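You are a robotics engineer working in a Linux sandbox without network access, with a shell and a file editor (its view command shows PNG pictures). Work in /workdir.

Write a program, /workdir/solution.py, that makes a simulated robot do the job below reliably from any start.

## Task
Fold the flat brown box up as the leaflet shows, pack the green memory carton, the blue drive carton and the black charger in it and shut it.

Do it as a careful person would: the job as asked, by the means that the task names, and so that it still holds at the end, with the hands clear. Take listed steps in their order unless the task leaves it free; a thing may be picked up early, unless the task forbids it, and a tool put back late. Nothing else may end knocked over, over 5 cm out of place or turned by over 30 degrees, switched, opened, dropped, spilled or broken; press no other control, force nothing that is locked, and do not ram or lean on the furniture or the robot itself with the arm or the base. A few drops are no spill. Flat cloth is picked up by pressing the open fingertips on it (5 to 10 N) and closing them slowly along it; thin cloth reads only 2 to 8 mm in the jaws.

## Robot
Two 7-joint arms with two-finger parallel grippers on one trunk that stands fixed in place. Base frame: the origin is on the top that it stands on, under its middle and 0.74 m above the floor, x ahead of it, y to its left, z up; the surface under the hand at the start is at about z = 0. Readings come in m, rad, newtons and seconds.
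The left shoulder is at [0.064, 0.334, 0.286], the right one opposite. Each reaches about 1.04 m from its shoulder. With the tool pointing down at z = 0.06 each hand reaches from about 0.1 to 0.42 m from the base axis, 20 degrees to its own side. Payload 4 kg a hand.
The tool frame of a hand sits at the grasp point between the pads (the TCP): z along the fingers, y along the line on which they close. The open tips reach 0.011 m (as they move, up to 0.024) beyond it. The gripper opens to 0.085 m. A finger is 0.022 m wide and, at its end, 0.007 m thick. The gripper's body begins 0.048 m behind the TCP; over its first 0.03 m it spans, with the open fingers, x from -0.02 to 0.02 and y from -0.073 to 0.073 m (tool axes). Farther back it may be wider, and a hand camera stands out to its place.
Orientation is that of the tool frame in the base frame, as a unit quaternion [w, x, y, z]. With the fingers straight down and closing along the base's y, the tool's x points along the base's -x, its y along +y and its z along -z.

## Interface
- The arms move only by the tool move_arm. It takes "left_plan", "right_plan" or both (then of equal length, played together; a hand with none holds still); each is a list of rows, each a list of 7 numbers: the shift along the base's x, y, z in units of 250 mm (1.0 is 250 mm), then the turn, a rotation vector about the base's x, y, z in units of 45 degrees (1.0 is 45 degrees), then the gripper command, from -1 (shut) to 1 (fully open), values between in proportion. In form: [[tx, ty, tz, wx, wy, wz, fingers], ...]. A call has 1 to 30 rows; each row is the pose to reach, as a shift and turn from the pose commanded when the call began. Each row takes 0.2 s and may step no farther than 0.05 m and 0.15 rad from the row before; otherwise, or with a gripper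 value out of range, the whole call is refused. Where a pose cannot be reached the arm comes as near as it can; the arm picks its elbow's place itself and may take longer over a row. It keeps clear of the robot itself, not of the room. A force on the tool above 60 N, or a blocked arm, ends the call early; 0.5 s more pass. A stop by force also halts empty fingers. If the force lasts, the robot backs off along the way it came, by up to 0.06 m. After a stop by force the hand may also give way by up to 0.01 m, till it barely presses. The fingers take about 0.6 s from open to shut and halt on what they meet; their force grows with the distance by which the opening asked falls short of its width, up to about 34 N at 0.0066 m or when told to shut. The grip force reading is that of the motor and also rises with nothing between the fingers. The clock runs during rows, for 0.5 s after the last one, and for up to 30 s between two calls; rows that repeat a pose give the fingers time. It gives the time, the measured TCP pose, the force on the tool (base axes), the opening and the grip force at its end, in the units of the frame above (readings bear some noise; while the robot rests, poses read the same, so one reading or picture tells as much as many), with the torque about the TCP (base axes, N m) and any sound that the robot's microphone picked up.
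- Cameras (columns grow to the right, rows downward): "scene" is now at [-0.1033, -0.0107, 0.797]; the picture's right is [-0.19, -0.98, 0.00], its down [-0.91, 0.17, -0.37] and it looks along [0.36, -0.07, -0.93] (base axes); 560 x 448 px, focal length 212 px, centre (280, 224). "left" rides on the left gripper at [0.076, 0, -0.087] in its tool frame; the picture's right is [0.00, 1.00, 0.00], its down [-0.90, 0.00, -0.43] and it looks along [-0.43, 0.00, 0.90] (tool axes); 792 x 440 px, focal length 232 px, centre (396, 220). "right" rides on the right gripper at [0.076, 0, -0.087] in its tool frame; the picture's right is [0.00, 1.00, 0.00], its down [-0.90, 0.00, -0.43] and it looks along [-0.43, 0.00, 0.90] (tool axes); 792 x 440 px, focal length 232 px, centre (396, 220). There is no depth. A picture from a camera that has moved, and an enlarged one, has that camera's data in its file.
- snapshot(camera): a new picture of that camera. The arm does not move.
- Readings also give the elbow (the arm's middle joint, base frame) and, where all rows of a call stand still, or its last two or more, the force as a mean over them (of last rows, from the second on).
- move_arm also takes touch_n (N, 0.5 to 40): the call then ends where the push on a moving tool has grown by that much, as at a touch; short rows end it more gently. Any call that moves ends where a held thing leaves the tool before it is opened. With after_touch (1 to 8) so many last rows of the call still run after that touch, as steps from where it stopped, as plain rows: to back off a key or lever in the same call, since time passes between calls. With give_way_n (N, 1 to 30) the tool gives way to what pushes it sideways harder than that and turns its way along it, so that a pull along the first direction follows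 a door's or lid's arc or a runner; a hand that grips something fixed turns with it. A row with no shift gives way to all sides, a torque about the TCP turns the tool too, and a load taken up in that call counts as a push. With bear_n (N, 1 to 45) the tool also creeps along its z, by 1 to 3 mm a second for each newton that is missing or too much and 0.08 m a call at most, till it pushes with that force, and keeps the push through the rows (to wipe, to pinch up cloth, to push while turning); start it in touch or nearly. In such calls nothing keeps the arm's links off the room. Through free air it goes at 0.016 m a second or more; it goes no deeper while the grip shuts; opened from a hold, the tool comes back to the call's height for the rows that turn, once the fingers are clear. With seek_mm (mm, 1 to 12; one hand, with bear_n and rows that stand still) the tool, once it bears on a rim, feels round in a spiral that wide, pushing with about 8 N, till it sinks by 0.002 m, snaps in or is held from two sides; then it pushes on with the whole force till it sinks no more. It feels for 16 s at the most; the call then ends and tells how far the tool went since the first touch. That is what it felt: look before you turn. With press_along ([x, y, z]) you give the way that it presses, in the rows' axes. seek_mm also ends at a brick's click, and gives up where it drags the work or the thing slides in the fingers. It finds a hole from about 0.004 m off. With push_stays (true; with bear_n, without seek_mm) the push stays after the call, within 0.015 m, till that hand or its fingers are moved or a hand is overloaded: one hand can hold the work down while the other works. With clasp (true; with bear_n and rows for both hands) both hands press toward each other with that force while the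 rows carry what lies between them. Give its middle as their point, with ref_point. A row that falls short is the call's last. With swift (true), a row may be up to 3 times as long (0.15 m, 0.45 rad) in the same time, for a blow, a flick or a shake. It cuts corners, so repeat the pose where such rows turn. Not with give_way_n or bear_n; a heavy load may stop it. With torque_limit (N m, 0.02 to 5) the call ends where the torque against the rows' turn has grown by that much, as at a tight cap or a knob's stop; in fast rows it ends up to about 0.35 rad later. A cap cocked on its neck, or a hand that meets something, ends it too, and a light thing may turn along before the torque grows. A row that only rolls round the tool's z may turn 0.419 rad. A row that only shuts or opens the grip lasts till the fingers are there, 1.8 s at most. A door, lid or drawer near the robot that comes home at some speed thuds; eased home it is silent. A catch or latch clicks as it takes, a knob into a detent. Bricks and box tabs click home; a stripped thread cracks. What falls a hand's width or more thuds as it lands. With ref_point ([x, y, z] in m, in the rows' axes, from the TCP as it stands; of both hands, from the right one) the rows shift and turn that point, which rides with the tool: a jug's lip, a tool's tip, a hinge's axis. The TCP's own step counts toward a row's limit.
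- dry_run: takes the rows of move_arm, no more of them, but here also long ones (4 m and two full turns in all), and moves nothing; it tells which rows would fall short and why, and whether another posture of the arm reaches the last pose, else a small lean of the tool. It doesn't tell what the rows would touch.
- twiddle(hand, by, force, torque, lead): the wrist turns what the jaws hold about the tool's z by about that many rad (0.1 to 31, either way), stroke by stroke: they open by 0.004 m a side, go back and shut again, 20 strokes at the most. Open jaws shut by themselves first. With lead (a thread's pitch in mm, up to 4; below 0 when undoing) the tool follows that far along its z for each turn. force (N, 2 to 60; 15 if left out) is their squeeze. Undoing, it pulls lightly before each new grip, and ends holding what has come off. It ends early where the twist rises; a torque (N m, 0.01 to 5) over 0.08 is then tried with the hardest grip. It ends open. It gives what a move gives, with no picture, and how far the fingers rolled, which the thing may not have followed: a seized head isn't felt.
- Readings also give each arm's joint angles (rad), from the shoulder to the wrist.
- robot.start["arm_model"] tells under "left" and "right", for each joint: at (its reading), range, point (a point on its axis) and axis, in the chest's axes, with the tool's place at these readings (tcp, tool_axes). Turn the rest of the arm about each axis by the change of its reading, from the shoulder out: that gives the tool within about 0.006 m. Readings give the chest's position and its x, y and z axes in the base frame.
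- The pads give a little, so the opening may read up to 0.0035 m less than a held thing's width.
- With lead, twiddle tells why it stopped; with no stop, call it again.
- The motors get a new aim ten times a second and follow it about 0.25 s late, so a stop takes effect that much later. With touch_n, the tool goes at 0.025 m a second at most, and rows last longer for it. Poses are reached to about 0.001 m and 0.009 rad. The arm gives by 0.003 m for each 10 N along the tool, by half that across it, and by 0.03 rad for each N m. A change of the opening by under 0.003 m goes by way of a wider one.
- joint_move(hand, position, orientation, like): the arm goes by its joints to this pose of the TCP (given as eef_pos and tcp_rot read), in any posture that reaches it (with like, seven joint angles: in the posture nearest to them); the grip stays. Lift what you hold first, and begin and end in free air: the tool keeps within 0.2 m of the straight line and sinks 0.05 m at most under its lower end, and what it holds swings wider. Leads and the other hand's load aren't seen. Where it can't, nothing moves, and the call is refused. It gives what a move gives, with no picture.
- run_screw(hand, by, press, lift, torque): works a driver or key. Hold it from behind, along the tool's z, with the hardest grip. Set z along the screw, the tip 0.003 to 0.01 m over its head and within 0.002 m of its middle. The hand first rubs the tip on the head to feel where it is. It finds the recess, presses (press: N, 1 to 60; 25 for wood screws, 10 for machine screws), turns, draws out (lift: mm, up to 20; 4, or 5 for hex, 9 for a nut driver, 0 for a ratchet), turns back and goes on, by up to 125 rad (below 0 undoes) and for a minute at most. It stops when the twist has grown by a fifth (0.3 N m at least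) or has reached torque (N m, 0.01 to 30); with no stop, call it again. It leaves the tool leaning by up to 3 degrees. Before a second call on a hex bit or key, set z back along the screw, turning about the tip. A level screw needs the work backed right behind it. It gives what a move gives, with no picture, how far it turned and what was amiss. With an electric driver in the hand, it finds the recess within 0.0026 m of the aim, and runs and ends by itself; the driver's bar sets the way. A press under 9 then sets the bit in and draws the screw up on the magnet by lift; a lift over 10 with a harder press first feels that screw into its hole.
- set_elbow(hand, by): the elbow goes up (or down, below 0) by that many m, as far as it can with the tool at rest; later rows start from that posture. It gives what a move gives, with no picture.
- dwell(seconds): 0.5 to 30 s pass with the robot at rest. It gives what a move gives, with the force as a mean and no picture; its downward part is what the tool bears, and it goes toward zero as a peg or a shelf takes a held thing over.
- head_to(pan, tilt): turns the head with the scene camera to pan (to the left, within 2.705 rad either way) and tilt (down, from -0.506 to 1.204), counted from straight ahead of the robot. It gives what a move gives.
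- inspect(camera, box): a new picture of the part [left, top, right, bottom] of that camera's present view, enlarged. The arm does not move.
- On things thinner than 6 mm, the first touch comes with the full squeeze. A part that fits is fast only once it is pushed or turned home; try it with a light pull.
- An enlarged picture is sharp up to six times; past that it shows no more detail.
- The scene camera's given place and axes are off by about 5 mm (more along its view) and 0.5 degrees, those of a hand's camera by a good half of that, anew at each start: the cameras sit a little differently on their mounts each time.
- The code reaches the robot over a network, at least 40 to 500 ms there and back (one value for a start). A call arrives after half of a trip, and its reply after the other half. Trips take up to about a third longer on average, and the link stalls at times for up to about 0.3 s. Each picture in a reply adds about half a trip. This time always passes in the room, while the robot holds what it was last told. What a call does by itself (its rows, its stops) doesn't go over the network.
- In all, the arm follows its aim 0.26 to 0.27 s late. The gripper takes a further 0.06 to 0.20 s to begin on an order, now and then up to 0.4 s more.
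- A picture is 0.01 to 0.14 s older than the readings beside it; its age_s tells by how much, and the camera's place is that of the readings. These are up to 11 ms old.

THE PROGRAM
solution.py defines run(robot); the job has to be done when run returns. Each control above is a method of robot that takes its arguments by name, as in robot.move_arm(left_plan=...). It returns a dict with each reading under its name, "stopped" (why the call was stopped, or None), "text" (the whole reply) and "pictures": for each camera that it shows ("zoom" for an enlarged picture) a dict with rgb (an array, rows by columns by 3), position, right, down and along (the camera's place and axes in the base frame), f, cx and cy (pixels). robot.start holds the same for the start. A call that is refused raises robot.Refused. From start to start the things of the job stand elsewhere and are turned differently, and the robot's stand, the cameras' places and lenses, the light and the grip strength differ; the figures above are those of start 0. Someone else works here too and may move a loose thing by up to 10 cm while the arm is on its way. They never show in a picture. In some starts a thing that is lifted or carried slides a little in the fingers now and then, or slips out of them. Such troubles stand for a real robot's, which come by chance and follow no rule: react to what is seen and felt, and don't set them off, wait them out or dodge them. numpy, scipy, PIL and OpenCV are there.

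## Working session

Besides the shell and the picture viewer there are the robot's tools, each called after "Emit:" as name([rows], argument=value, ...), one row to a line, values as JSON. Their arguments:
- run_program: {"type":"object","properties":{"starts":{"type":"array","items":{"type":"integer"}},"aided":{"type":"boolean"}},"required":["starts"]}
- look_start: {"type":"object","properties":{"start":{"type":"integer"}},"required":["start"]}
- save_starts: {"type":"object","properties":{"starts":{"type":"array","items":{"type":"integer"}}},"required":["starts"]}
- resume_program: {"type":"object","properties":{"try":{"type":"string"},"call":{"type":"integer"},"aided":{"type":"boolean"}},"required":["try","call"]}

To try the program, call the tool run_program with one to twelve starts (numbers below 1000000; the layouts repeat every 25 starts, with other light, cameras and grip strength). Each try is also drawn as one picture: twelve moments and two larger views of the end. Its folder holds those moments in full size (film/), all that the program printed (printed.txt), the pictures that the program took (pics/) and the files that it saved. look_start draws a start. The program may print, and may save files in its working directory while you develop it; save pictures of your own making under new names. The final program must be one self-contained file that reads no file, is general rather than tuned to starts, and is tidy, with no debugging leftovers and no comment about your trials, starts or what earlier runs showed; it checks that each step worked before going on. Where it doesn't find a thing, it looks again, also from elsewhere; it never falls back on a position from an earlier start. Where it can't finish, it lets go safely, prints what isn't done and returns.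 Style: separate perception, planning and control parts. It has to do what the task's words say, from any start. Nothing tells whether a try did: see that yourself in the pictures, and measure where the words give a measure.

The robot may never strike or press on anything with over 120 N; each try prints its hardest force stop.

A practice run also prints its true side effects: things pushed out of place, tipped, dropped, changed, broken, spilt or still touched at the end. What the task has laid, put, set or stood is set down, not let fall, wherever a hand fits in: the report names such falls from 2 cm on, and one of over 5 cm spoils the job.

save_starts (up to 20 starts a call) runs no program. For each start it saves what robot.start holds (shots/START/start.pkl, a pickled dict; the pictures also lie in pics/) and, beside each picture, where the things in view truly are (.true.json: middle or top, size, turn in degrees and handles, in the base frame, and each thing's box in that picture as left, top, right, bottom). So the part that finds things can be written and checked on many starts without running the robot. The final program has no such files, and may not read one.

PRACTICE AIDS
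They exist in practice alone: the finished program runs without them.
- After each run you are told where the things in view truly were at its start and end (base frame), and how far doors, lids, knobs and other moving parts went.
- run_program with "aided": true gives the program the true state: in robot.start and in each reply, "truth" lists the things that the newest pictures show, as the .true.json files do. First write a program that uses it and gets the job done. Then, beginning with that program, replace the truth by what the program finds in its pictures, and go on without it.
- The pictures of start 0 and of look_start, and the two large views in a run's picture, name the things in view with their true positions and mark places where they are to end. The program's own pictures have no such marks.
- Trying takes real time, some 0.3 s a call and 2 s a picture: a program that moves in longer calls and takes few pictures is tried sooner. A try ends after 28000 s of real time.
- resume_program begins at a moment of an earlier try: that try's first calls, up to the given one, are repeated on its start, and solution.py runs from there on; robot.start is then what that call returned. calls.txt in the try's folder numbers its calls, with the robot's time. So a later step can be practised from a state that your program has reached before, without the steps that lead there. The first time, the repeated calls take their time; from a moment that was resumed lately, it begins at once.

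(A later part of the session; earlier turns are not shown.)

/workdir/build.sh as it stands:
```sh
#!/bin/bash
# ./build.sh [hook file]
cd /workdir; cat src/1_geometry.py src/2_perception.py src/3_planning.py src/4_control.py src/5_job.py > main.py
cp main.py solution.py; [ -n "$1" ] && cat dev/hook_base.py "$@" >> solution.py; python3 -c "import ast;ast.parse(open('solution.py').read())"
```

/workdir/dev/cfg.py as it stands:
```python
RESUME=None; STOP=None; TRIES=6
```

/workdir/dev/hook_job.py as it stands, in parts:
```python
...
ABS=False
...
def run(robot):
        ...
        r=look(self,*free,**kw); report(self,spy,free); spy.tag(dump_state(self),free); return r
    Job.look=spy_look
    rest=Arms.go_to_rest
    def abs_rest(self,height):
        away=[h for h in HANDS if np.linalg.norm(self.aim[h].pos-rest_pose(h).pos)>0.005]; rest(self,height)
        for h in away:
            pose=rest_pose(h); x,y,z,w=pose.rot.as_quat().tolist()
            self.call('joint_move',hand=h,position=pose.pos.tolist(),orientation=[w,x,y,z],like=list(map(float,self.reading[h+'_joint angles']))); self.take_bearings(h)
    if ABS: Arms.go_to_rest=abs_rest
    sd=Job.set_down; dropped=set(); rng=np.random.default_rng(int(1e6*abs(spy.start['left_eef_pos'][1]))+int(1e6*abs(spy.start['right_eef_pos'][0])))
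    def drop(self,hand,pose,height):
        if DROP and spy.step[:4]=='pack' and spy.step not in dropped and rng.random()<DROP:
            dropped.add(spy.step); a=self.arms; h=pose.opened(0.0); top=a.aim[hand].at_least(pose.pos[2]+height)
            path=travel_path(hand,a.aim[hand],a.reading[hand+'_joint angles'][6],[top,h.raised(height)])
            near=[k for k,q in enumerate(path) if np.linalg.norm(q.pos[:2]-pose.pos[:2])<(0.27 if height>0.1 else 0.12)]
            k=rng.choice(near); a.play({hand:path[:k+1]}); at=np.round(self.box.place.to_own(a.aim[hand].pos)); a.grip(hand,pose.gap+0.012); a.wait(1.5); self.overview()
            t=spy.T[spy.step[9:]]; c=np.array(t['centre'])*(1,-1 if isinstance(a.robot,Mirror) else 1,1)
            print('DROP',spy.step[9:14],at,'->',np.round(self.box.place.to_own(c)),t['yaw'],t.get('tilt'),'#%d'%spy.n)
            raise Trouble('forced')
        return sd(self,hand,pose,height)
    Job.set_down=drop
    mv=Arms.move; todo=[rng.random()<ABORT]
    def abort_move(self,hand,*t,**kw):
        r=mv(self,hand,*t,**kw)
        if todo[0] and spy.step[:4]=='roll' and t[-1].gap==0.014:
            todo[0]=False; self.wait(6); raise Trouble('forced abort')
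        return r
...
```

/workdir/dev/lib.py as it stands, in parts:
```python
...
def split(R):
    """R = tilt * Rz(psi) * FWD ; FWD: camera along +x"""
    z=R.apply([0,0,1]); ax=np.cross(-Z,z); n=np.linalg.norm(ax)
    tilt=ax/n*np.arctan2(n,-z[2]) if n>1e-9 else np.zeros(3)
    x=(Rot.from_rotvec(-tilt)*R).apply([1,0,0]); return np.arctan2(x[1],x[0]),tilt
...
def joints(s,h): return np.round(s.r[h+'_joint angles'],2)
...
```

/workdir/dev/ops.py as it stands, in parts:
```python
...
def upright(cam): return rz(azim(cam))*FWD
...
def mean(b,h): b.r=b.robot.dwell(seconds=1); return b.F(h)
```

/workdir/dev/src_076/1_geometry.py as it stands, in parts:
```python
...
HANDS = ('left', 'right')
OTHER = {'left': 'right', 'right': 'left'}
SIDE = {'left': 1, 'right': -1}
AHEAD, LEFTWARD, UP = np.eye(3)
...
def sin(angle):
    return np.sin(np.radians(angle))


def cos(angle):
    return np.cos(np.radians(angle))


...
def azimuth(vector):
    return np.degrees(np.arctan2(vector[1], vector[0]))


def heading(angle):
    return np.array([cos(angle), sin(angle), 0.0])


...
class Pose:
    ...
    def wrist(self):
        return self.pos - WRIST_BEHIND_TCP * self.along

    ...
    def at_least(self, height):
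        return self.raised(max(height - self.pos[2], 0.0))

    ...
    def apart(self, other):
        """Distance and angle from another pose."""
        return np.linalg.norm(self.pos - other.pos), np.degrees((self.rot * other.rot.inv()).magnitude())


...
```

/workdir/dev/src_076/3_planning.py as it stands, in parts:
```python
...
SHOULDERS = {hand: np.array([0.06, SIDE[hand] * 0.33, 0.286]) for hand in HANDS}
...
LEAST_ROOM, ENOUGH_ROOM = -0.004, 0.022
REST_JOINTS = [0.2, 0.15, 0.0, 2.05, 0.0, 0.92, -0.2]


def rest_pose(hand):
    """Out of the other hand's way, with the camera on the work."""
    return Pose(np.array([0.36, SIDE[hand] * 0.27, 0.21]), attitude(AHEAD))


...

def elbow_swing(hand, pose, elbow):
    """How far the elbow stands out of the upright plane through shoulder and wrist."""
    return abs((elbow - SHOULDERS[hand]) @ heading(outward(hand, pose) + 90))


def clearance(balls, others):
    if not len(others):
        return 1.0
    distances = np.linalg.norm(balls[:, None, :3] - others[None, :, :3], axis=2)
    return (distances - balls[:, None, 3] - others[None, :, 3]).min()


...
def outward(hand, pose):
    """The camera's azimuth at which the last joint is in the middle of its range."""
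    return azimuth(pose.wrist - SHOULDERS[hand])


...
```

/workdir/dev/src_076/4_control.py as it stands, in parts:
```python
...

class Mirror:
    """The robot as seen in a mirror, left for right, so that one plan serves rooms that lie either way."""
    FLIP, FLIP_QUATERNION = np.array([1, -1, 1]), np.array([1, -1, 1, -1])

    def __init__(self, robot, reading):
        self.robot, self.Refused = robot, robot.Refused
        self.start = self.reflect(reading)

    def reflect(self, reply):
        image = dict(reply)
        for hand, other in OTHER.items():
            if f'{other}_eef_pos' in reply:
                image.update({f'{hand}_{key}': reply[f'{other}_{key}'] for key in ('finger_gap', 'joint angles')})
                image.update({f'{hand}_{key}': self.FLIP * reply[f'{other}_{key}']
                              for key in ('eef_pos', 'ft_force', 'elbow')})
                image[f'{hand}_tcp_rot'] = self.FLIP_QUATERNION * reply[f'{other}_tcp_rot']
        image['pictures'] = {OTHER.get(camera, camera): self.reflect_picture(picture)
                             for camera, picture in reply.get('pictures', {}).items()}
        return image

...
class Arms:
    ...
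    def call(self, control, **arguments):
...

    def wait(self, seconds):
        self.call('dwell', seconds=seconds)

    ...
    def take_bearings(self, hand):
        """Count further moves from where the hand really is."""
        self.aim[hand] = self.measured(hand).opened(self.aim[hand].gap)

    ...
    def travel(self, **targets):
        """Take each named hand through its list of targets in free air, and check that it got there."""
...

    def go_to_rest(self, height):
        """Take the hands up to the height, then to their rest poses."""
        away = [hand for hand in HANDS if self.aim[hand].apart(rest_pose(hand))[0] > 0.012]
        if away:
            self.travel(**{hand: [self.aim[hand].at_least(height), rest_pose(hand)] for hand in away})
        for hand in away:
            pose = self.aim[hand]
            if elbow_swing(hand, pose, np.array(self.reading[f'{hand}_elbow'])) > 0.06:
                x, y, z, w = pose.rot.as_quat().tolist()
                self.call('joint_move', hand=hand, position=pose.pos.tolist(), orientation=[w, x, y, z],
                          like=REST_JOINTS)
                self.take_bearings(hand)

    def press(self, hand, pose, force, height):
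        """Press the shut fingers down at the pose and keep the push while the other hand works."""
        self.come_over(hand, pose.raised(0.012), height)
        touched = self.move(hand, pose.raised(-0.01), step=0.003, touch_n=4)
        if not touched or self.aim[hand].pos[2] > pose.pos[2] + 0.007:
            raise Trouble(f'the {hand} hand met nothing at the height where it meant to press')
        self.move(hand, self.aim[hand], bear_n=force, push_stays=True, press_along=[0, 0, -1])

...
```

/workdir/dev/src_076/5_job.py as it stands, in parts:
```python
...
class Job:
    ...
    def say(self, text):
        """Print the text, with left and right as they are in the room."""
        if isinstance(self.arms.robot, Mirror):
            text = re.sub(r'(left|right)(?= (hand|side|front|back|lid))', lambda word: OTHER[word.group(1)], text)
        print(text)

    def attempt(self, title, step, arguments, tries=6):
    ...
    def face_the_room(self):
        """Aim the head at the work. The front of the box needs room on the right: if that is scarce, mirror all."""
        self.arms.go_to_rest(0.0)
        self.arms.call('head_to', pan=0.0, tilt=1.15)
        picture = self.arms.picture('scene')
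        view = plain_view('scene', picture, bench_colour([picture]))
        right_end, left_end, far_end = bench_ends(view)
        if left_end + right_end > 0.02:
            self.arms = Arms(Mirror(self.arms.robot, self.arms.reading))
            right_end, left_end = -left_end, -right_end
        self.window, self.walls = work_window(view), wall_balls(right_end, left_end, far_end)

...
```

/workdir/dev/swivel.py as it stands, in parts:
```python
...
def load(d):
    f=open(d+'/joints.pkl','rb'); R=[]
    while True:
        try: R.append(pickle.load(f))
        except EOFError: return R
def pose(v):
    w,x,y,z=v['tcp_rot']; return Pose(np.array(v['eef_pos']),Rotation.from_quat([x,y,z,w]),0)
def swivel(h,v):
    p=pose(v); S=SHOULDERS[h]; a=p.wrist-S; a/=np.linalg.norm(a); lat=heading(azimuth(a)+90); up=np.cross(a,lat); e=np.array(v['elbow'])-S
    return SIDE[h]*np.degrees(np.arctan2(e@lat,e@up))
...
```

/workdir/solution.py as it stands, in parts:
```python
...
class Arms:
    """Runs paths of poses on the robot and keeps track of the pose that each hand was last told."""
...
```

```bash
cd /workdir; cat > /tmp/a.py <<'E'
import sys; sys.path.insert(0,'/workdir/dev')
from swivel import *
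import collections
U,F=0.421,0.314
def bend(h,p):
    r=p.wrist-SHOULDERS[h]; d=np.linalg.norm(r)
    slope=np.degrees(np.arcsin(r[2]/d)-np.arccos(np.clip((F*F+d*d-U*U)/(2*F*d),-1,1)))
    f=heading(azimuth(r))*cos(slope)+UP*sin(slope)
    return np.degrees(np.arccos(f@p.rot.apply(UP)))
T=collections.defaultdict(list); ls=[]
for d in sorted(glob.glob('/workdir/runs/078*')):
    mir=int(d.split('start')[1])%25 in (0,1,5,8,11,18,20); R=load(d)
    for n,name,step,fr,t,stop,hs,V in R:
        for h in hs:
            j=V[h]['joint angles']; m=OTHER[h] if mir else h; e=np.array(V[h]['elbow'])
            ls.append((np.linalg.norm(e-SHOULDERS[h]),np.linalg.norm(e-pose(V[h]).wrist)))
            if j[5]<0.15: T[(step[-18:],m[0],fr[0].split(':')[0])].append((d[-3:],j[5],bend(h,pose(V[h])),swivel(h,V[h]),j[4]))
print(np.mean(ls,0),np.std(ls,0))
for k,v in T.items():
    a=np.array([x[1:] for x in v]); print(k,len(set(x[0] for x in v)),'j6 %.2f..%.2f bend %.0f..%.0f sw %.0f..%.0f |j5| %.1f'%(a[:,0].min(),a[:,0].max(),a[:,1].min(),a[:,1].max(),a[:,2].min(),a[:,2].max(),abs(a[:,3]).max()))
E
python3 /tmp/a.py; grep -n "def plan_side_fold" -A16 src/3_planning.py; grep -n "def attitude" -A10 src/*.py | cut -d- -f3-; grep -n "def wrist" -A3 src/1_geometry.py
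```

```text
[0.42066088 0.31396392] [0.00152554 0.00150489]
('d up the left side', 'l', 'hold') 3 j6 0.03..0.14 bend 6..8 sw 1..8 |j5| 0.9
('he right front ear', 'r', 'hold') 6 j6 -0.02..0.08 bend 5..7 sw 6..9 |j5| 0.5
('the left front ear', 'l', 'hold') 6 j6 -0.07..0.13 bend 6..7 sw 0..10 |j5| 1.4
('ise the front wall', 'l', 'hold') 3 j6 -0.24..-0.05 bend 27..28 sw 31..41 |j5| 1.2
(' over and latch it', 'l', 'hold') 3 j6 -0.23..-0.04 bend 27..28 sw 30..40 |j5| 1.3
('d up the back wall', 'l', 'hold') 3 j6 0.14..0.15 bend 8..8 sw -1..1 |j5| 0.3
('the right lid wing', 'l', 'hold') 6 j6 -0.10..0.02 bend 6..8 sw 7..12 |j5| 0.9
(' the left lid wing', 'l', 'wedge') 6 j6 0.11..0.15 bend 6..8 sw -0..7 |j5| 0.7
('he box on its base', 'r', 'stand_tray') 6 j6 0.08..0.14 bend 54..54 sw 50..54 |j5| 0.7
('he box on its base', 'r', 'release_tray') 6 j6 0.08..0.14 bend 54..54 sw 50..54 |j5| 0.7
('the right back ear', 'r', 'hold') 1 j6 0.14..0.14 bend 23..24 sw 20..21 |j5| 0.3
(' blue drive carton', 'r', 'take') 2 j6 -0.24..0.14 bend 7..15 sw 0..18 |j5| 0.6
(' up the right side', 'r', 'hold') 1 j6 0.04..0.11 bend 6..9 sw 8..8 |j5| 0.1
('ise the front wall', 'l', 'raise_front') 2 j6 0.09..0.14 bend 27..27 sw 21..24 |j5| 1.0
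(' over and latch it', 'l', 'latch_front') 1 j6 0.11..0.11 bend 27..27 sw 24..24 |j5| 0.8
217:def plan_side_fold(place, side):
218-    """The hand and pusher that fold a side wall, and the other hand's hold."""
219-    out = place.axis(side, 0)
220-    hand = 'left' if out[1] > 0 else 'right'
221-    options = []
222-    for y, lean in itertools.product((0, -20, 20), range(-32, 33, 4)):
223-        pusher = Pusher(place.point(side * SIDE_CREASE, y), out, lean)
224-        options.append((leeway(hand, pusher.sweep(SIDE_LENGTH)), 0.0003 * abs(lean) + 0.0002 * abs(y), (y, pusher)))
225-    y, pusher = best_choice(options, 'a side wall')
226-    points = [place.point(-side * x, y, CARD) for x in (55, 40, 25)]
227-    return hand, pusher, plan_hold(OTHER[hand], points, hand_balls(pusher.sweep(SIDE_LENGTH)))
228-
229-
230-def ear_poses(box, side, end, top, leans):
231-    """A function from the ear's angle (and the tips' height) to the pose that pushes it there."""
232-    place, low, radius = box.place, 9, 40
233-    wall_x = SIDE_CREASE + (low + 6) / np.tan(np.radians(box.angle(side_name(side, 'side'))))
src/1_geometry.py:64:def attitude(camera_toward, *leans):
    """Fingers down with the camera on the given side; each (direction, angle) then leans the wrist that way."""
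    rot = turn(UP, azimuth(camera_toward)) * turn(AHEAD, 180)
    for direction, angle in leans:
        rot = turn(np.cross(UP, direction), angle) * rot
    return rot


@dataclass(frozen=True)
class Pose:
    """Place of the TCP, orientation of the tool and opening of the fingers."""
84:    def wrist(self):
85-        return self.pos - WRIST_BEHIND_TCP * self.along
86-
87-    def shifted(self, by):
```

```bash
cd /workdir; python3 - <<'E'
def sub(f,a,b):
    s=open(f).read(); assert s.count(a)==1,(f,a,s.count(a)); open(f,'w').write(s.replace(a,b))
sub('src/3_planning.py','''def elbow_swing(hand, pose, elbow):
    """How far the elbow stands out of the upright plane through shoulder and wrist."""
    return abs((elbow - SHOULDERS[hand]) @ heading(outward(hand, pose) + 90))
''','''def elbow_stands_out(hand, pose, elbow):
    """Whether the elbow has swung so far out of the arm's upright plane that it could meet a wall beside the robot."""
    upper_arm = SIDE[hand] * (elbow - SHOULDERS[hand])
    return upper_arm @ heading(outward(hand, pose) + 90) > (0.05 if upper_arm[1] > 0.05 else 0.15)
''')
sub('src/3_planning.py','''REST_JOINTS = [0.2, 0.15, 0.0, 2.05, 0.0, 0.92, -0.2]
''','''REST_JOINTS = [0.2, 0.15, 0.0, 2.05, 0.0, 0.92, -0.2]
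MOST_TWIST_AT_REST = 0.45
''')
s=open('src/4_control.py').read()
a=s.index('    def go_to_rest'); b=s.index('    def press(')
s=s[:a]+'''    def unwind(self, hand):
        """Go to the rest pose by the joints, if the robot agrees; that sets the elbow upright."""
        pose = rest_pose(hand)
        x, y, z, w = pose.rot.as_quat().tolist()
        with suppress(Trouble):
            self.call('joint_move', hand=hand, position=pose.pos.tolist(), orientation=[w, x, y, z], like=REST_JOINTS)
        self.take_bearings(hand)

    def go_to_rest(self, height):
        """Take the hands up to the height, then to their rest poses, and unwind an upper arm that has twisted.

        If the elbow on the side of the near wall stands out, that arm goes last, and by its joints.
        """
        def ways():
            return {hand: [pose.at_least(height), rest_pose(hand)] for hand, pose in self.aim.items()
                    if pose.apart(rest_pose(hand))[0] > 0.012}

        if elbow_stands_out('left', self.aim['left'], np.array(self.reading['left_elbow'])):
            self.travel(**{**ways(), 'left': [self.aim['left'].at_least(height)]})
            self.unwind('left')
        self.travel(**ways())
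        for hand in HANDS:
            if abs(self.reading[f'{hand}_joint angles'][2]) > MOST_TWIST_AT_REST:
                self.unwind(hand)

'''+s[b:]
open('src/4_control.py','w').write(s)
sub('src/4_control.py','''class Mirror:
''','''def mirrored_text(text):
    return re.sub(r'(left|right)(?= (hand|side|front|back|lid))', lambda word: OTHER[word.group(1)], text)


class Mirror:
''')
sub('src/4_control.py','''        image = dict(reply)
''','''        image = {**reply, 'stopped': mirrored_text(reply.get('stopped') or '')}
''')
sub('src/5_job.py','''        if isinstance(self.arms.robot, Mirror):
            text = re.sub(r'(left|right)(?= (hand|side|front|back|lid))', lambda word: OTHER[word.group(1)], text)
        print(text)
''','''        print(mirrored_text(text) if isinstance(self.arms.robot, Mirror) else text)
''')
sub('src/5_job.py','''        self.arms.go_to_rest(0.0)
        self.arms.call('head_to\'''','''        self.arms.travel(**{hand: [rest_pose(hand)] for hand in HANDS})
        self.arms.call('head_to\'''')
E
sed -n 1,30p src/1_geometry.py
```

```text
"""Fold the flat mailer box as the leaflet shows, pack the three items into it and shut it.

The file has five parts: geometry, perception, planning, control, and the job that ties them together.
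Places in the room are in metres, places on the box in millimetres, and all angles in degrees.
"""
import itertools
import re
from dataclasses import dataclass, field, replace

import cv2
import numpy as np
from scipy.optimize import least_squares
from scipy.spatial.transform import Rotation

HANDS = ('left', 'right')
OTHER = {'left': 'right', 'right': 'left'}
SIDE = {'left': 1, 'right': -1}
AHEAD, LEFTWARD, UP = np.eye(3)


class Trouble(Exception):
    """A step did not go as it should."""


# ======================================================================================================
# Geometry: the hand, the box and the items
# ======================================================================================================

def sin(angle):
    return np.sin(np.radians(angle))
```

```bash
cd /workdir; sed -i 's/^import re$/import re\nfrom contextlib import suppress/' src/1_geometry.py; ./build.sh; awk 'length>120' solution.py; python3 -m pyflakes solution.py 2>&1 | head -5; cat > /tmp/a.py <<'E'
import sys; sys.path.insert(0,'/workdir/dev')
from swivel import *
for d in sorted(glob.glob('/workdir/runs/078*')):
    mir=int(d.split('start')[1])%25 in (0,1,5,8,11,18,20); R=load(d); L='right' if mir else 'left'; o=[]; j3=[]
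    for a,b in zip(R,R[1:]):
        if b[3] and b[3][0].startswith('look:') and b[1]=='move_arm':
            v=a[-1][L]; lat=SIDE[L]*(np.array(v['elbow'])-SHOULDERS[L])@heading(outward(L,pose(v))+90)
            if lat>0.08: o.append('%s %.2f %s'%(b[2][-10:],lat,elbow_stands_out(L,pose(v),np.array(v['elbow']))))
            j3+=[abs(b[-1][h]['joint angles'][2]) for h in b[6]]
    print(d[-3:],o,np.percentile(j3,(25,50,75)).round(2))
E
python3 /tmp/a.py
python3 - <<'E'
s=open('/workdir/dev/hook_job.py').read()
if 'SWIV' not in s:
    s=s.replace("DRAG=0\n","DRAG=0\nSWIV=0\n",1).replace("    if ABS: Arms.go_to_rest=abs_rest\n","""    if ABS: Arms.go_to_rest=abs_rest
    forced=set()
    def swiv_rest(self,height):
        if spy.step in('fold up the left side','fold in the left front ear') and spy.step not in forced and self.aim['left'].pos[2]<0.15 and self.aim['right'].pos[2]<0.15:
            forced.add(spy.step); self.travel(right=[self.aim['right'].at_least(height),rest_pose('right')],left=[self.aim['left'].at_least(0.12)])
            p=self.aim['left']; x,y,z,w=p.rot.as_quat().tolist(); J=list(self.reading['left_joint angles'])
            self.call('joint_move',hand='left',position=p.pos.tolist(),orientation=[w,x,y,z],like=[-0.3,1.1,-1.2,2.4,1.3,0.9,float(J[6])-0.5]); self.take_bearings('left')
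            print('FORCED',np.round(self.reading['left_elbow'],2),np.round(self.reading['left_joint angles'],1),elbow_stands_out('left',self.aim['left'],np.array(self.reading['left_elbow'])))
        rest(self,height)
    if SWIV: Arms.go_to_rest=swiv_rest
""")
    open('/workdir/dev/hook_job.py','w').write(s)
E
./r.sh - 0 11 6; echo "SWIV=1" >> dev/cfg.py
```

```text
python3.13: No module named pyflakes
230 ['front wall 0.08 False', 'front wall 0.10 False', 'd latch it 0.09 False'] [0.1  0.16 0.35]
233 [' the bench 0.14 False'] [0.24 0.49 0.67]
245 [] [0.38 0.57 0.73]
401 [] [0.16 0.43 0.74]
409 ['front wall 0.10 False', 'front wall 0.11 False', 'd latch it 0.11 False'] [0.08 0.21 0.33]
420 ['front wall 0.13 False', 'front wall 0.13 False', 'd latch it 0.12 False'] [0.11 0.27 0.71]
```

Emit:
run_program(starts=[420,401,409], aided=true)

```text
start 420: the program ran to its end; ended at 561 s after 290 calls; force stops 0; side effects: none; picture: runs/079_start420/film.png
truly, at the start (base frame, m): flat brown box middle [0.142, 0.035, 0.002], turned -89.0 degrees; green memory carton middle [0.276, 0.434, 0.009], turned 126.0 degrees; flat brown box inside top [0.144, 0.035, 0.003], turned -89.0 degrees; blue drive carton middle [0.285, 0.317, 0.009], turned 18.0 degrees; black charger middle [0.027, -0.154, 0.012], turned -66.0 degrees; small screwdriver middle [0.231, 0.639, 0.076], turned -90.0 degrees; leaflet middle [0.533, 0.099, 0.133], turned -92.0 degrees; flat brown box lid flap middle [0.395, 0.039, 0.002], turned to 0.0 degrees (shut 90.0, open 0.0); duct tape middle [0.53, 0.51, 0.024], turned -90.0 degrees; flat brown box lid middle [0.316, 0.038, 0.002], turned to -0.0 degrees (shut 90.0, open 0.0); screwdriver stand middle [0.23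, 0.64, 0.023], turned -90.0 degrees; flat brown box left lid wing middle [0.317, 0.151, 0.002], turned to 0.0 degrees (shut 90.0, open 0.0); flat brown box right lid wing middle [0.32, -0.076, 0.002], turned to 0.0 degrees (shut 90.0, open 0.0); flat brown box back wall middle [0.232, 0.036, 0.002], turned to -0.0 degrees (shut 90.0, open 0.0); flat brown box left back ear middle [0.229, 0.16, 0.002], turned to 0.0 degrees (shut 90.0, open 0.0); flat brown box right back ear middle [0.233, -0.088, 0.002], turned to 0.0 degrees (shut 90.0, open 0.0)
truly, at the end (base frame, m): flat brown box middle [0.243, 0.042, 0.002], turned -179.0 degrees; green memory carton middle [0.276, 0.434, 0.009], turned 126.0 degrees; flat brown box inside top [0.243, 0.04, 0.003], turned -179.0 degrees; blue drive carton middle [0.35, 0.375, 0.009], turned 90.0 degrees; black charger middle [0.299, -0.307, 0.012], turned -90.0 degrees; flat brown box lid flap middle [0.246, -0.211, 0.002], turned to 0.0 degrees (shut 90.0, open 0.0); flat brown box left lid wing middle [0.359, -0.133, 0.002], turned to 0.0 degrees (shut 90.0, open 0.0); hole punch lever middle [0.52, -0.392, 0.058], turned to -0.0 degrees (shut 0.0, open 16.0); flat brown box wall top middle [0.242, 0.105, 0.046], turned to 91.5 degrees (shut 90.0, open 0.0); leaflet middle [0.533, 0.099, 0.133], turned -92.0 degrees; rubber stamp middle [0.56, -0.25, 0.039], turned -110.0 degrees; flat brown box front wall middle [0.242, 0.109, 0.024], turned to 89.3 degrees (shut 90.0, open 0.0); flat brown box lid middle [0.245, -0.131, 0.002], turned to -0.1 degrees (shut 90.0, open 0.0); flat brown box inner wall middle [0.242, 0.102, 0.024], turned to 87.6 degrees (shut 90.0, open 0.0); hole punch middle [0.53, -0.39, 0.019], turned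 -82.0 degrees; flat brown box left side middle [0.345, 0.043, 0.024], turned to 89.4 degrees (shut 90.0, open 0.0)
truly, parts that move: flat brown box lid flap turns from 90 (shut) to 0 (open) degrees: 0 at the start, 0 to 0 on the way, 0 at the end; flat brown box lid turns from 90 (shut) to 0 (open) degrees: -0 at the start, -0.2 to 0.1 on the way, -0.1 at the end; flat brown box left lid wing turns from 90 (shut) to 0 (open) degrees: 0 at the start, 0 to 0.1 on the way, 0 at the end; flat brown box right lid wing turns from 90 (shut) to 0 (open) degrees: 0 at the start, 0 to 0 on the way, 0 at the end; flat brown box back wall turns from 90 (shut) to 0 (open) degrees: -0 at the start, -0 to 2.8 on the way, 0 at the end; flat brown box left back ear turns from 90 (shut) to 0 (open) degrees: 0 at the start, -5.8 to 150.2 on the way, 80.5 at the end; flat brown box right back ear turns from 90 (shut) to 0 (open) degrees: 0 at the start, -8.6 to 151.6 on the way, 88.3 at the end; hole punch lever turns from 0 (shut) to 16 (open) degrees: -0 at the start, -0 to -0 on the way, -0 at the end
clear the bench: a move was stopped: stopped in row 9 (right hand): the held thing left the tool; the commanded pose is now the measured one
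FORCED [0.26 0.33 0.66] [ 0.   0.5 -1.1  2.3  0.8  0.5 -1.7] True
FORCED [0.25 0.32 0.66] [ 0.1  0.5 -1.1  2.3  0.7  0.5 -1.7] False
fold in the right front ear: a move was stopped: stopped in row 7 (right hand): the arm was blocked (upper arm on something outside); the commanded pose is now the measured one

start 401: the program ran to its end; ended at 673 s after 303 calls; force stops 0; side effects: none; picture: runs/079_start401/film.png
truly, at the start (base frame, m): flat brown box middle [0.088, 0.159, 0.002], turned -88.0 degrees; green memory carton middle [0.188, 0.557, 0.009], turned 48.0 degrees; flat brown box inside top [0.089, 0.159, 0.003], turned -88.0 degrees; blue drive carton middle [0.221, 0.392, 0.009], turned -35.0 degrees; black charger middle [0.221, -0.043, 0.012], turned -50.0 degrees; duct tape middle [0.53, 0.61, 0.024], turned -90.0 degrees; leaflet middle [0.527, 0.172, 0.133], turned -89.0 degrees; flat brown box right lid wing middle [0.268, 0.052, 0.002], turned to 0.0 degrees (shut 90.0, open 0.0); flat brown box lid flap middle [0.34, 0.169, 0.002], turned to 0.0 degrees (shut 90.0, open 0.0); small screwdriver middle [0.231, 0.739, 0.076], turned -90.0 degrees; flat brown box lid middle [0.261, 0.166, 0.002], turned to -0.0 degrees (shut 90.0, open 0.0); flat brown box right back ear middle [0.181, 0.039, 0.002], turned to 0.0 degrees (shut 90.0, open 0.0); flat brown box back wall middle [0.177, 0.163, 0.002], turned to -0.0 degrees (shut 90.0, open 0.0); screwdriver stand middle [0.23, 0.74, 0.023], turned -90.0 degrees; flat brown box left lid wing middle [0.259, 0.28, 0.002], turned to 0.0 degrees (shut 90.0, open 0.0); rubber stamp middle [0.56, -0.15, 0.039], turned -110.0 degrees
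truly, at the end (base frame, m): flat brown box middle [0.241, 0.04, 0.002], turned -180.0 degrees; green memory carton middle [0.188, 0.557, 0.009], turned 48.0 degrees; flat brown box inside top [0.241, 0.038, 0.003], turned -180.0 degrees; blue drive carton middle [0.226, 0.48, 0.009], turned -33.0 degrees; black charger middle [0.304, 0.387, 0.012], turned 90.0 degrees; hole punch lever middle [0.52, -0.292, 0.058], turned to -0.0 degrees (shut 0.0, open 16.0); leaflet middle [0.527, 0.172, 0.133], turned -89.0 degrees; flat brown box lid flap middle [0.243, -0.213, 0.002], turned to 0.0 degrees (shut 90.0, open 0.0); flat brown box left lid wing middle [0.356, -0.135, 0.002], turned to 0.1 degrees (shut 90.0, open 0.0); flat brown box wall top middle [0.24, 0.103, 0.047], turned to 87.7 degrees (shut 90.0, open 0.0); hole punch middle [0.53, -0.29, 0.019], turned -82.0 degrees; flat brown box front wall middle [0.24, 0.107, 0.024], turned to 89.3 degrees (shut 90.0, open 0.0); flat brown box lid middle [0.242, -0.134, 0.002], turned to -0.1 degrees (shut 90.0, open 0.0); flat brown box inner wall middle [0.24, 0.099, 0.025], turned to 91.4 degrees (shut 90.0, open 0.0); flat brown box left side middle [0.343, 0.04, 0.024], turned to 89.1 degrees (shut 90.0, open 0.0); rubber stamp middle [0.56, -0.15, 0.039], turned -110.0 degrees
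truly, parts that move: flat brown box right lid wing turns from 90 (shut) to 0 (open) degrees: 0 at the start, 0 to 0 on the way, 0 at the end; flat brown box lid flap turns from 90 (shut) to 0 (open) degrees: 0 at the start, 0 to 0 on the way, 0 at the end; flat brown box lid turns from 90 (shut) to 0 (open) degrees: -0 at the start, -0.1 to 0.1 on the way, -0.1 at the end; flat brown box right back ear turns from 90 (shut) to 0 (open) degrees: 0 at the start, -1.6 to 154.2 on the way, 88.8 at the end; flat brown box back wall turns from 90 (shut) to 0 (open) degrees: -0 at the start, -0.1 to 1.3 on the way, 0.1 at the end; flat brown box left lid wing turns from 90 (shut) to 0 (open) degrees: 0 at the start, 0 to 0.1 on the way, 0.1 at the end; hole punch lever turns from 0 (shut) to 16 (open) degrees: -0 at the start, -0 to -0 on the way, -0 at the end; flat brown box left back ear turns from 90 (shut) to 0 (open) degrees: 0 at the start, -1.2 to 149.7 on the way, 87.5 at the end
clear the bench: the fingers did not get a square grip on the blue drive carton
FORCED [0.26 0.33 0.66] [ 0.   0.5 -1.1  2.3  0.7  0.6 -1.7] True
FORCED [0.25 0.32 0.66] [ 0.1  0.5 -1.1  2.3  0.7  0.5 -1.7] False
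fold in the right front ear: a move was stopped: stopped in row 5 (right hand): the arm was blocked (upper arm on something outside); the commanded pose is now the measured one

start 409: the program ran to its end; ended at 625 s after 276 calls; force stops 0; side effects: none; picture: runs/079_start409/film.png
truly, at the start (base frame, m): flat brown box middle [0.218, 0.041, 0.002], turned 63.0 degrees; green memory carton middle [0.198, -0.202, 0.009], turned 48.0 degrees; flat brown box inside top [0.217, 0.041, 0.003], turned 63.0 degrees; blue drive carton middle [0.079, -0.191, 0.009], turned -17.0 degrees; black charger middle [0.229, 0.443, 0.012], turned -45.0 degrees; flat brown box inner wall middle [0.343, -0.024, 0.002], turned to -0.0 degrees (shut 90.0, open 0.0); flat brown box wall top middle [0.32, -0.012, 0.002], turned to -0.0 degrees (shut 90.0, open 0.0); flat brown box front wall middle [0.298, -0.001, 0.002], turned to -0.0 degrees (shut 90.0, open 0.0); flat brown box left front ear middle [0.243, -0.112, 0.002], turned to -0.0 degrees (shut 90.0, open 0.0); flat brown box right front ear middle [0.357, 0.108, 0.002], turned to -0.0 degrees (shut 90.0, open 0.0); flat brown box right side middle [0.276, 0.151, 0.002], turned to 0.0 degrees (shut 90.0, open 0.0); flat brown box left side middle [0.161, -0.07, 0.002], turned to 0.0 degrees (shut 90.0, open 0.0); flat brown box right back ear middle [0.197, 0.191, 0.002], turned to 0.0 degrees (shut 90.0, open 0.0)
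truly, at the end (base frame, m): flat brown box middle [0.244, -0.041, 0.002], turned 0.0 degrees; green memory carton middle [0.299, -0.377, 0.009], turned 91.0 degrees; flat brown box inside top [0.244, -0.04, 0.003], turned 0.0 degrees; blue drive carton middle [0.31, -0.444, 0.009], turned -90.0 degrees; black charger middle [0.301, -0.529, 0.012], turned 91.0 degrees; flat brown box lid flap middle [0.245, 0.211, 0.002], turned to -0.0 degrees (shut 90.0, open 0.0); flat brown box right lid wing middle [0.358, 0.134, 0.002], turned to 0.0 degrees (shut 90.0, open 0.0); flat brown box wall top middle [0.244, -0.105, 0.047], turned to 90.3 degrees (shut 90.0, open 0.0); flat brown box front wall middle [0.244, -0.108, 0.024], turned to 89.3 degrees (shut 90.0, open 0.0); flat brown box lid middle [0.245, 0.132, 0.002], turned to -0.0 degrees (shut 90.0, open 0.0); flat brown box inner wall middle [0.244, -0.101, 0.024], turned to 88.8 degrees (shut 90.0, open 0.0); flat brown box right side middle [0.346, -0.042, 0.024], turned to 89.2 degrees (shut 90.0, open 0.0); flat brown box right back ear middle [0.321, 0.024, 0.024], turned to 83.5 degrees (shut 90.0, open 0.0); screw rack middle [0.19, -0.455, 0.007], turned 90.0 degrees; flat brown box back wall middle [0.244, 0.048, 0.002], turned to 0.0 degrees (shut 90.0, open 0.0); flat brown box left lid wing middle [0.131, 0.135, 0.002], turned to 0.0 degrees (shut 90.0, open 0.0)
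truly, parts that move: flat brown box inner wall turns from 90 (shut) to 0 (open) degrees: -0 at the start, -5.7 to 110.8 on the way, 88.8 at the end; flat brown box wall top turns from 90 (shut) to 0 (open) degrees: -0 at the start, -0 to 99.1 on the way, 90.3 at the end; flat brown box front wall turns from 90 (shut) to 0 (open) degrees: -0 at the start, -0 to 91.5 on the way, 89.3 at the end; flat brown box left front ear turns from 90 (shut) to 0 (open) degrees: -0 at the start, -4.3 to 144.7 on the way, 89.6 at the end; flat brown box right front ear turns from 90 (shut) to 0 (open) degrees: -0 at the start, -2.3 to 146.1 on the way, 89.6 at the end; flat brown box right side turns from 90 (shut) to 0 (open) degrees: 0 at the start, 0 to 135.5 on the way, 89.2 at the end; flat brown box left side turns from 90 (shut) to 0 (open) degrees: 0 at the start, 0 to 136.5 on the way, 89.2 at the end; flat brown box right back ear turns from 90 (shut) to 0 (open) degrees: 0 at the start, -2.3 to 152.5 on the way, 83.5 at the end
FORCED [0.27 0.32 0.65] [ 0.1  0.5 -1.1  2.3  0.8  0.6 -1.7] True
FORCED [0.25 0.32 0.66] [ 0.1  0.5 -1.1  2.3  0.7  0.5 -1.7] False
```

```bash
cd /workdir; ./build.sh; python3 dev/swivel.py 079 16; grep -c joint_move runs/079*/calls.txt
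```

```text
079_start401 mir
  30 clear the bench take:1800 move dt21.0 R 3->23 ey0.16 j[ 0.8  0.7 -0.6] 
  35 clear the bench set_down:1818 move dt5.2 R 22->3 ey0.38 j[-0.3  0.4 -0.1] 
  87 up the left side slide_box:1943 move dt8.6 L 2->33 ey0.12 j[ 0.8  0.7 -0.8] 
  92 up the left side slide_box:1948 move dt6.9 L 32->5 ey0.18 j[ 0.8  0.6 -0.1] 
  117 up the left side look:1666 join dt4.0 L 1->30 ey0.33 j[ 0.   0.5 -1.1] 
  119 up the left side look:1666 join dt5.3 L 30->1 ey0.32 j[ 0.2  0.1 -0. ] 
  168 e left front ear look:1666 join dt3.2 L 7->27 ey0.32 j[ 0.1  0.5 -1.1] 
  171 e left front ear let_go:1758 join dt4.3 L 27->2 ey0.33 j[ 0.2  0.1 -0. ] 
  219 e the front wall slide_box:1948 move dt4.5 L 5->25 ey0.18 j[ 0.5  0.8 -0.6] 
  222 e the front wall look:1666 move dt3.6 L 26->4 ey0.34 j[-0.1  0.1 -0.4] 
  226 e the front wall hold:1979 move dt6.2 L 4->30 ey0.29 j[ 0.2  0.8 -0.7] 
  238 e the front wall raise_front:2072 move dt3.6 R -2->20 ey0.51 j[-0.8  0.6 -0.6] 
  242 e the front wall raise_front:2077 move dt5.2 R 30->4 ey0.20 j[ 0.7  0.5 -0.1] 
  248 e the front wall look:1666 move dt4.1 L 22->3 ey0.34 j[-0.1  0.1 -0.3] 
  253 ver and latch it hold:1979 move dt4.4 L 3->29 ey0.29 j[ 0.2  0.8 -0.7] 
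  269 ver and latch it roll_inner_wall:2115 move dt6.8 R 25->0 ey0.20 j[0.7 0.5 0. ] 
  299 ver and latch it look:1666 move dt3.8 L 22->3 ey0.34 j[-0.   0.1 -0.3] 
  max wall-side elbow y 0.383
079_start409 
  1   dwel dt1.2 L(idle) 0->39 ey0.48 j[-0.8  0.5 -1.4] 
  1   dwel dt1.2 R(idle) 0->18 ey0.32 j[ 0.1  0.4 -0.6] 
  2 look round face_the_room:1689 move dt6.2 L 39->7 ey0.36 j[-0.4  0.2 -0.6] 
  2 look round face_the_room:1689 move dt6.2 R 18->1 ey0.33 j[ 0.1  0.1 -0.1] 
  56 clear the bench take:1800 move dt10.8 R 4->28 ey0.23 j[ 0.5  0.6 -0.8] 
  61 clear the bench set_down:1818 move dt6.5 R 25->3 ey0.46 j[-0.7  0.5 -0.1] 
  79 p the right side look:1666 move dt4.1 R 21->3 ey0.34 j[-0.   0.1 -0.2] 
  119 up the left side look:1666 join dt4.5 L -2->30 ey0.32 j[ 0.1  0.5 -1.1] 
  121 up the left side look:1666 join dt5.4 L 30->2 ey0.33 j[ 0.1  0.1 -0.1] 
  170 e left front ear look:1666 join dt3.3 L 7->27 ey0.32 j[ 0.1  0.5 -1.1] 
  172 e left front ear look:1666 join dt5.1 L 41->1 ey0.33 j[ 0.2  0.1 -0. ] 
  198 e the front wall slide_box:1948 move dt4.6 L 4->24 ey0.18 j[ 0.6  0.8 -0.6] 
  201 e the front wall look:1666 move dt3.8 L 25->4 ey0.34 j[-0.1  0.1 -0.3] 
  205 e the front wall hold:1979 move dt6.7 L 4->32 ey0.30 j[ 0.1  0.8 -0.8] 
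  217 e the front wall raise_front:2072 move dt3.8 R 3->32 ey0.56 j[-0.9  0.8 -0.8] 
  221 e the front wall raise_front:2077 move dt5.4 R 36->12 ey0.24 j[ 0.5  0.6 -0.4] 
  227 e the front wall look:1666 move dt4.1 L 22->3 ey0.34 j[-0.   0.1 -0.2] 
  233 ver and latch it hold:1979 move dt4.5 L 3->29 ey0.29 j[ 0.2  0.8 -0.7] 
  272 ver and latch it look:1666 move dt4.0 L 21->3 ey0.34 j[ 0.   0.1 -0.2] 
  max wall-side elbow y 0.507
079_start420 mir
  31 clear the bench take:1800 move dt10.2 L 1->27 ey0.23 j[ 0.4  0.6 -0.8] 
  38 clear the bench let_go:1758 move dt6.2 L 31->-0 ey0.32 j[0.3 0.1 0.2] 
  88 up the left side slide_box:1943 move dt8.4 L 4->36 ey0.13 j[ 0.8  0.8 -0.9] 
  93 up the left side slide_box:1948 move dt6.6 L 35->7 ey0.18 j[ 0.7  0.6 -0.2] 
  116 up the left side look:1666 join dt3.8 L 2->30 ey0.33 j[ 0.   0.5 -1.1] 
  118 up the left side look:1666 join dt5.2 L 30->1 ey0.33 j[ 0.2  0.1 -0. ] 
  166 e left front ear look:1666 move dt3.9 R -19->-2 ey0.31 j[0.5 0.1 0.4] 
  167 e left front ear look:1666 join dt3.2 L 5->28 ey0.32 j[ 0.1  0.5 -1.1] 
  170 e left front ear let_go:1758 join dt4.7 L 39->1 ey0.33 j[ 0.2  0.1 -0. ] 
  185 e left front ear look:1666 move dt3.8 R -19->-2 ey0.31 j[0.5 0.1 0.4] 
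  211 e the front wall slide_box:1948 move dt4.3 L 5->25 ey0.18 j[ 0.5  0.8 -0.6] 
  214 e the front wall look:1666 move dt3.4 L 26->4 ey0.34 j[-0.1  0.1 -0.3] 
  218 e the front wall hold:1979 move dt5.0 L 4->30 ey0.29 j[ 0.1  0.8 -0.7] 
  230 e the front wall raise_front:2072 move dt3.5 R 1->26 ey0.53 j[-0.8  0.7 -0.7] 
  234 e the front wall raise_front:2077 move dt5.1 R 33->8 ey0.22 j[ 0.6  0.5 -0.2] 
  240 e the front wall look:1666 move dt3.9 L 23->4 ey0.34 j[-0.1  0.1 -0.3] 
  245 ver and latch it hold:1979 move dt4.3 L 4->30 ey0.29 j[ 0.2  0.8 -0.7] 
  255 ver and latch it roll_inner_wall:2111 move dt2.1 R 12->29 ey0.58 j[-0.8  1.  -0.6] 
  256 ver and latch it roll_inner_wall:2115 move dt6.6 R 29->1 ey0.20 j[ 0.7  0.6 -0. ] 
  286 ver and latch it look:1666 move dt3.7 L 22->3 ey0.34 j[-0.   0.1 -0.2] 
  max wall-side elbow y 0.490
runs/079_start401/calls.txt:6
runs/079_start409/calls.txt:6
runs/079_start420/calls.txt:6
```

```bash
cd /workdir; cat > /tmp/a.py <<'E'
import sys; sys.path.insert(0,'/workdir/dev')
from swivel import *
st=pickle.load(open(sorted(glob.glob('/workdir/shots/*/start.pkl'))[0],'rb')); M=st['arm_model']; C=np.array(st['chest position'])
print({k:type(v).__name__ for k,v in M['left'].items()})
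def fk(h,q):
    m=M[h]; J=m['joints']; p=np.array(m['tcp'],float); A=np.array(m['tool_axes'],float); e=np.array(J[3]['point'],float)
    for i in range(6,-1,-1):
        R=Rotation.from_rotvec(np.array(J[i]['axis'])*(q[i]-J[i]['at'])); o=np.array(J[i]['point']); p=o+R.apply(p-o); A=R.apply(A)
        if i<3: e=o+R.apply(e-o)
    return p+C,A,e+C
seen=set()
for d in sorted(glob.glob('/workdir/runs/07[89]*')):
    mir=int(d.split('start')[1])%25 in (0,1,5,8,11,18,20); R=load(d); L='right' if mir else 'left'
    for a,b in zip(R,R[1:]):
        if b[3] and b[3][0].split(':')[0] in('look','let_go','survey','locate') and L in b[6]:
            v=a[-1][L]; q=np.array(v['joint angles'])
            if q[2]<-0.4:
                P=[fk(L,q+(np.array(REST_JOINTS)-q)*t) for t in np.linspace(0,1,21)]; T=np.array([p[0] for p in P]); u=(T[-1]-T[0]); u/=max(np.linalg.norm(u),1e-6); D=T-T[0]
                key=(b[2],a[3][0][:6],round(q[2],1))
                if key in seen: continue
                seen.add(key)
                print(d[-3:],b[2][-12:],a[3][0][:9],'j3 %.2f ->%.2f %s'%(q[2],b[-1][L]['joint angles'][2],b[1][:4]),'z0 %.2f dip %.0f dev %.0f maxx %.2f ey %.2f'%(T[0,2],1000*(T[0,2]-T[:,2].min()),1000*np.linalg.norm(D-np.outer(D@u,u),axis=1).max(),T[:,0].max(),max(SIDE[L]*p[2][1] for p in P)),'err %.0f'%(1000*np.linalg.norm(T[0]-v['eef_pos'])))
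E
python3 /tmp/a.py
```

```text
{'at': 'list', 'range': 'list', 'point': 'list', 'axis': 'list', 'slides': 'list', 'tcp': 'list', 'tool_axes': 'list'}Traceback (most recent call last):
  File "/tmp/a.py", line 18, in <module>
    P=[fk(L,q+(np.array(REST_JOINTS)-q)*t) for t in np.linspace(0,1,21)]; T=np.array([p[0] for p in P]); u=(T[-1]-T[0]); u/=max(np.linalg.norm(u),1e-6); D=T-T[0]
       ~~^^^^^^^^^^^^^^^^^^^^^^^^^^^^^^^^^
  File "/tmp/a.py", line 6, in fk
    m=M[h]; J=m['joints']; p=np.array(m['tcp'],float); A=np.array(m['tool_axes'],float); e=np.array(J[3]['point'],float)
              ~^^^^^^^^^^
KeyError: 'joints'
```

```bash
cd /workdir; sed -i "s/J=m\['joints'\]/J=[{k:m[k][i] for k in ('at','point','axis')} for i in range(7)]/; /type(v).__name__/d" /tmp/a.py; python3 /tmp/a.py; cp /tmp/a.py dev/jointpath.py
```

```text
230 the flat box survey:16 j3 -0.64 ->-0.18 move z0 0.21 dip 6 dev 23 maxx 0.38 ey 0.32 err 0
230 e front wall slide_box j3 -0.46 ->-0.08 move z0 0.11 dip 0 dev 36 maxx 0.40 ey 0.32 err 1
230 e front wall raise_fro j3 -0.55 ->-0.10 move z0 0.08 dip 0 dev 42 maxx 0.38 ey 0.32 err 1
230 and latch it latch_fro j3 -0.48 ->-0.06 move z0 0.08 dip 0 dev 42 maxx 0.38 ey 0.32 err 1
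233 ar the bench set_down: j3 -0.73 ->0.09 move z0 0.09 dip 0 dev 31 maxx 0.38 ey 0.32 err 0Traceback (most recent call last):
  File "/tmp/a.py", line 18, in <module>
    key=(b[2],a[3][0][:6],round(q[2],1))
              ~~~~^^^
IndexError: list index out of range
```

```bash
cd /workdir; sed -i "s/if q\[2\]<-0.4:/if q[2]<-0.4 and a[3]:/" dev/jointpath.py; python3 dev/jointpath.py | tail -n +6
```

```text
409 the flat box survey:16 j3 -1.07 ->-0.64 move z0 0.21 dip 17 dev 22 maxx 0.38 ey 0.32 err 1
409 ar the bench set_down: j3 -0.44 ->-0.31 move z0 0.09 dip 0 dev 40 maxx 0.38 ey 0.32 err 1
409 e front wall slide_box j3 -0.58 ->-0.22 move z0 0.11 dip 0 dev 35 maxx 0.40 ey 0.32 err 1
409 and latch it latch_fro j3 -0.59 ->-0.19 move z0 0.08 dip 0 dev 38 maxx 0.38 ey 0.32 err 0
420 e front wall slide_box j3 -0.72 ->-0.44 move z0 0.11 dip 0 dev 33 maxx 0.39 ey 0.32 err 1
420 e front wall raise_fro j3 -0.69 ->-0.37 move z0 0.08 dip 0 dev 36 maxx 0.38 ey 0.32 err 0
420 and latch it latch_fro j3 -0.67 ->-0.33 move z0 0.08 dip 0 dev 36 maxx 0.38 ey 0.32 err 1
420 eft lid wing fold_pane j3 -0.61 ->-0.26 move z0 0.11 dip 0 dev 47 maxx 0.38 ey 0.32 err 0
401 the flat box survey:17 j3 -0.42 ->0.02 move z0 0.21 dip 3 dev 24 maxx 0.38 ey 0.32 err 0
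401 he left side look:1666 j3 -1.11 ->-1.11 move z0 0.12 dip 3 dev 37 maxx 0.38 ey 0.33 err 0
401 ft front ear look:1666 j3 -1.09 ->-1.25 move z0 0.12 dip 2 dev 36 maxx 0.38 ey 0.32 err 0
401 ft front ear look:1666 j3 -1.25 ->-1.25 move z0 0.15 dip 5 dev 27 maxx 0.38 ey 0.38 err 1
401 ft front ear let_go:17 j3 -1.25 ->-0.04 join z0 0.15 dip 5 dev 27 maxx 0.38 ey 0.38 err 0
409 the flat box survey:17 j3 -0.48 ->-0.03 move z0 0.21 dip 3 dev 24 maxx 0.38 ey 0.32 err 0
409 ft front ear look:1666 j3 -1.53 ->-0.01 join z0 0.21 dip 38 dev 41 maxx 0.38 ey 0.51 err 1
420 ft front ear let_go:17 j3 -1.53 ->-0.03 join z0 0.20 dip 31 dev 37 maxx 0.38 ey 0.49 err 0
```

```bash
cd /workdir; python3 - <<'E'
def sub(f,a,b):
    s=open(f).read(); assert s.count(a)==1,(f,a,s.count(a)); open(f,'w').write(s.replace(a,b))
s=open('src/3_planning.py').read(); a=s.index('def elbow_stands_out'); b=s.index('def clearance('); open('src/3_planning.py','w').write(s[:a]+s[b:])
sub('src/3_planning.py','MOST_TWIST_AT_REST = 0.45\n','MOST_TWIST = 26\n')
s=open('src/4_control.py').read()
a=s.index('    def go_to_rest'); b=s.index('    def press(')
s=s[:a]+'''    def go_to_rest(self, height):
        """Take the hands up to the height, then to their rest poses, and unwind an arm that has twisted.

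        An outward twist would swing the left elbow against the near wall; that arm then goes last, by its joints.
        """
        def ways():
            return {hand: [pose.at_least(height), rest_pose(hand)] for hand, pose in self.aim.items()
                    if pose.apart(rest_pose(hand))[0] > 0.012}

        if self.twist('left') > MOST_TWIST:
            self.travel(**{**ways(), 'left': [self.aim['left'].at_least(height)]})
            self.unwind('left')
        self.travel(**ways())
        for hand in HANDS:
            if abs(self.twist(hand)) > MOST_TWIST:
                self.unwind(hand)

'''+s[b:]
open('src/4_control.py','w').write(s)
sub('src/4_control.py','''    def wait(self, seconds):
''','''    def twist(self, hand):
        """How far the upper arm is turned about its length; above zero, the elbow swings outward."""
        return -np.degrees(self.reading[f'{hand}_joint angles'][2])

    def wait(self, seconds):
''')
sub('src/4_control.py','''                image.update({f'{hand}_{key}': self.FLIP * reply[f'{other}_{key}']
                              for key in ('eef_pos', 'ft_force', 'elbow')})
''','''                image.update({f'{hand}_{key}': self.FLIP * reply[f'{other}_{key}'] for key in ('eef_pos', 'ft_force')})
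''')
E
./build.sh; awk 'length>120' solution.py; grep -n -i "elbow" solution.py | cut -c1-140; python3 -c "import solution"; diff <(cat dev/src_076/*.py) solution.py | grep -c '^[<>]'; mkdir -p dev/src_080; cp src/* dev/src_080/
```

```text
1300:    The wrist never leans outward, as that swings the elbow toward the walls.
1446:        """How far the upper arm is turned about its length; above zero, the elbow swings outward."""
1543:        """Go to the rest pose by the joints, if the robot agrees; that sets the elbow upright."""
1553:        An outward twist would swing the left elbow against the near wall; that arm then goes last, by its joints.
60
```

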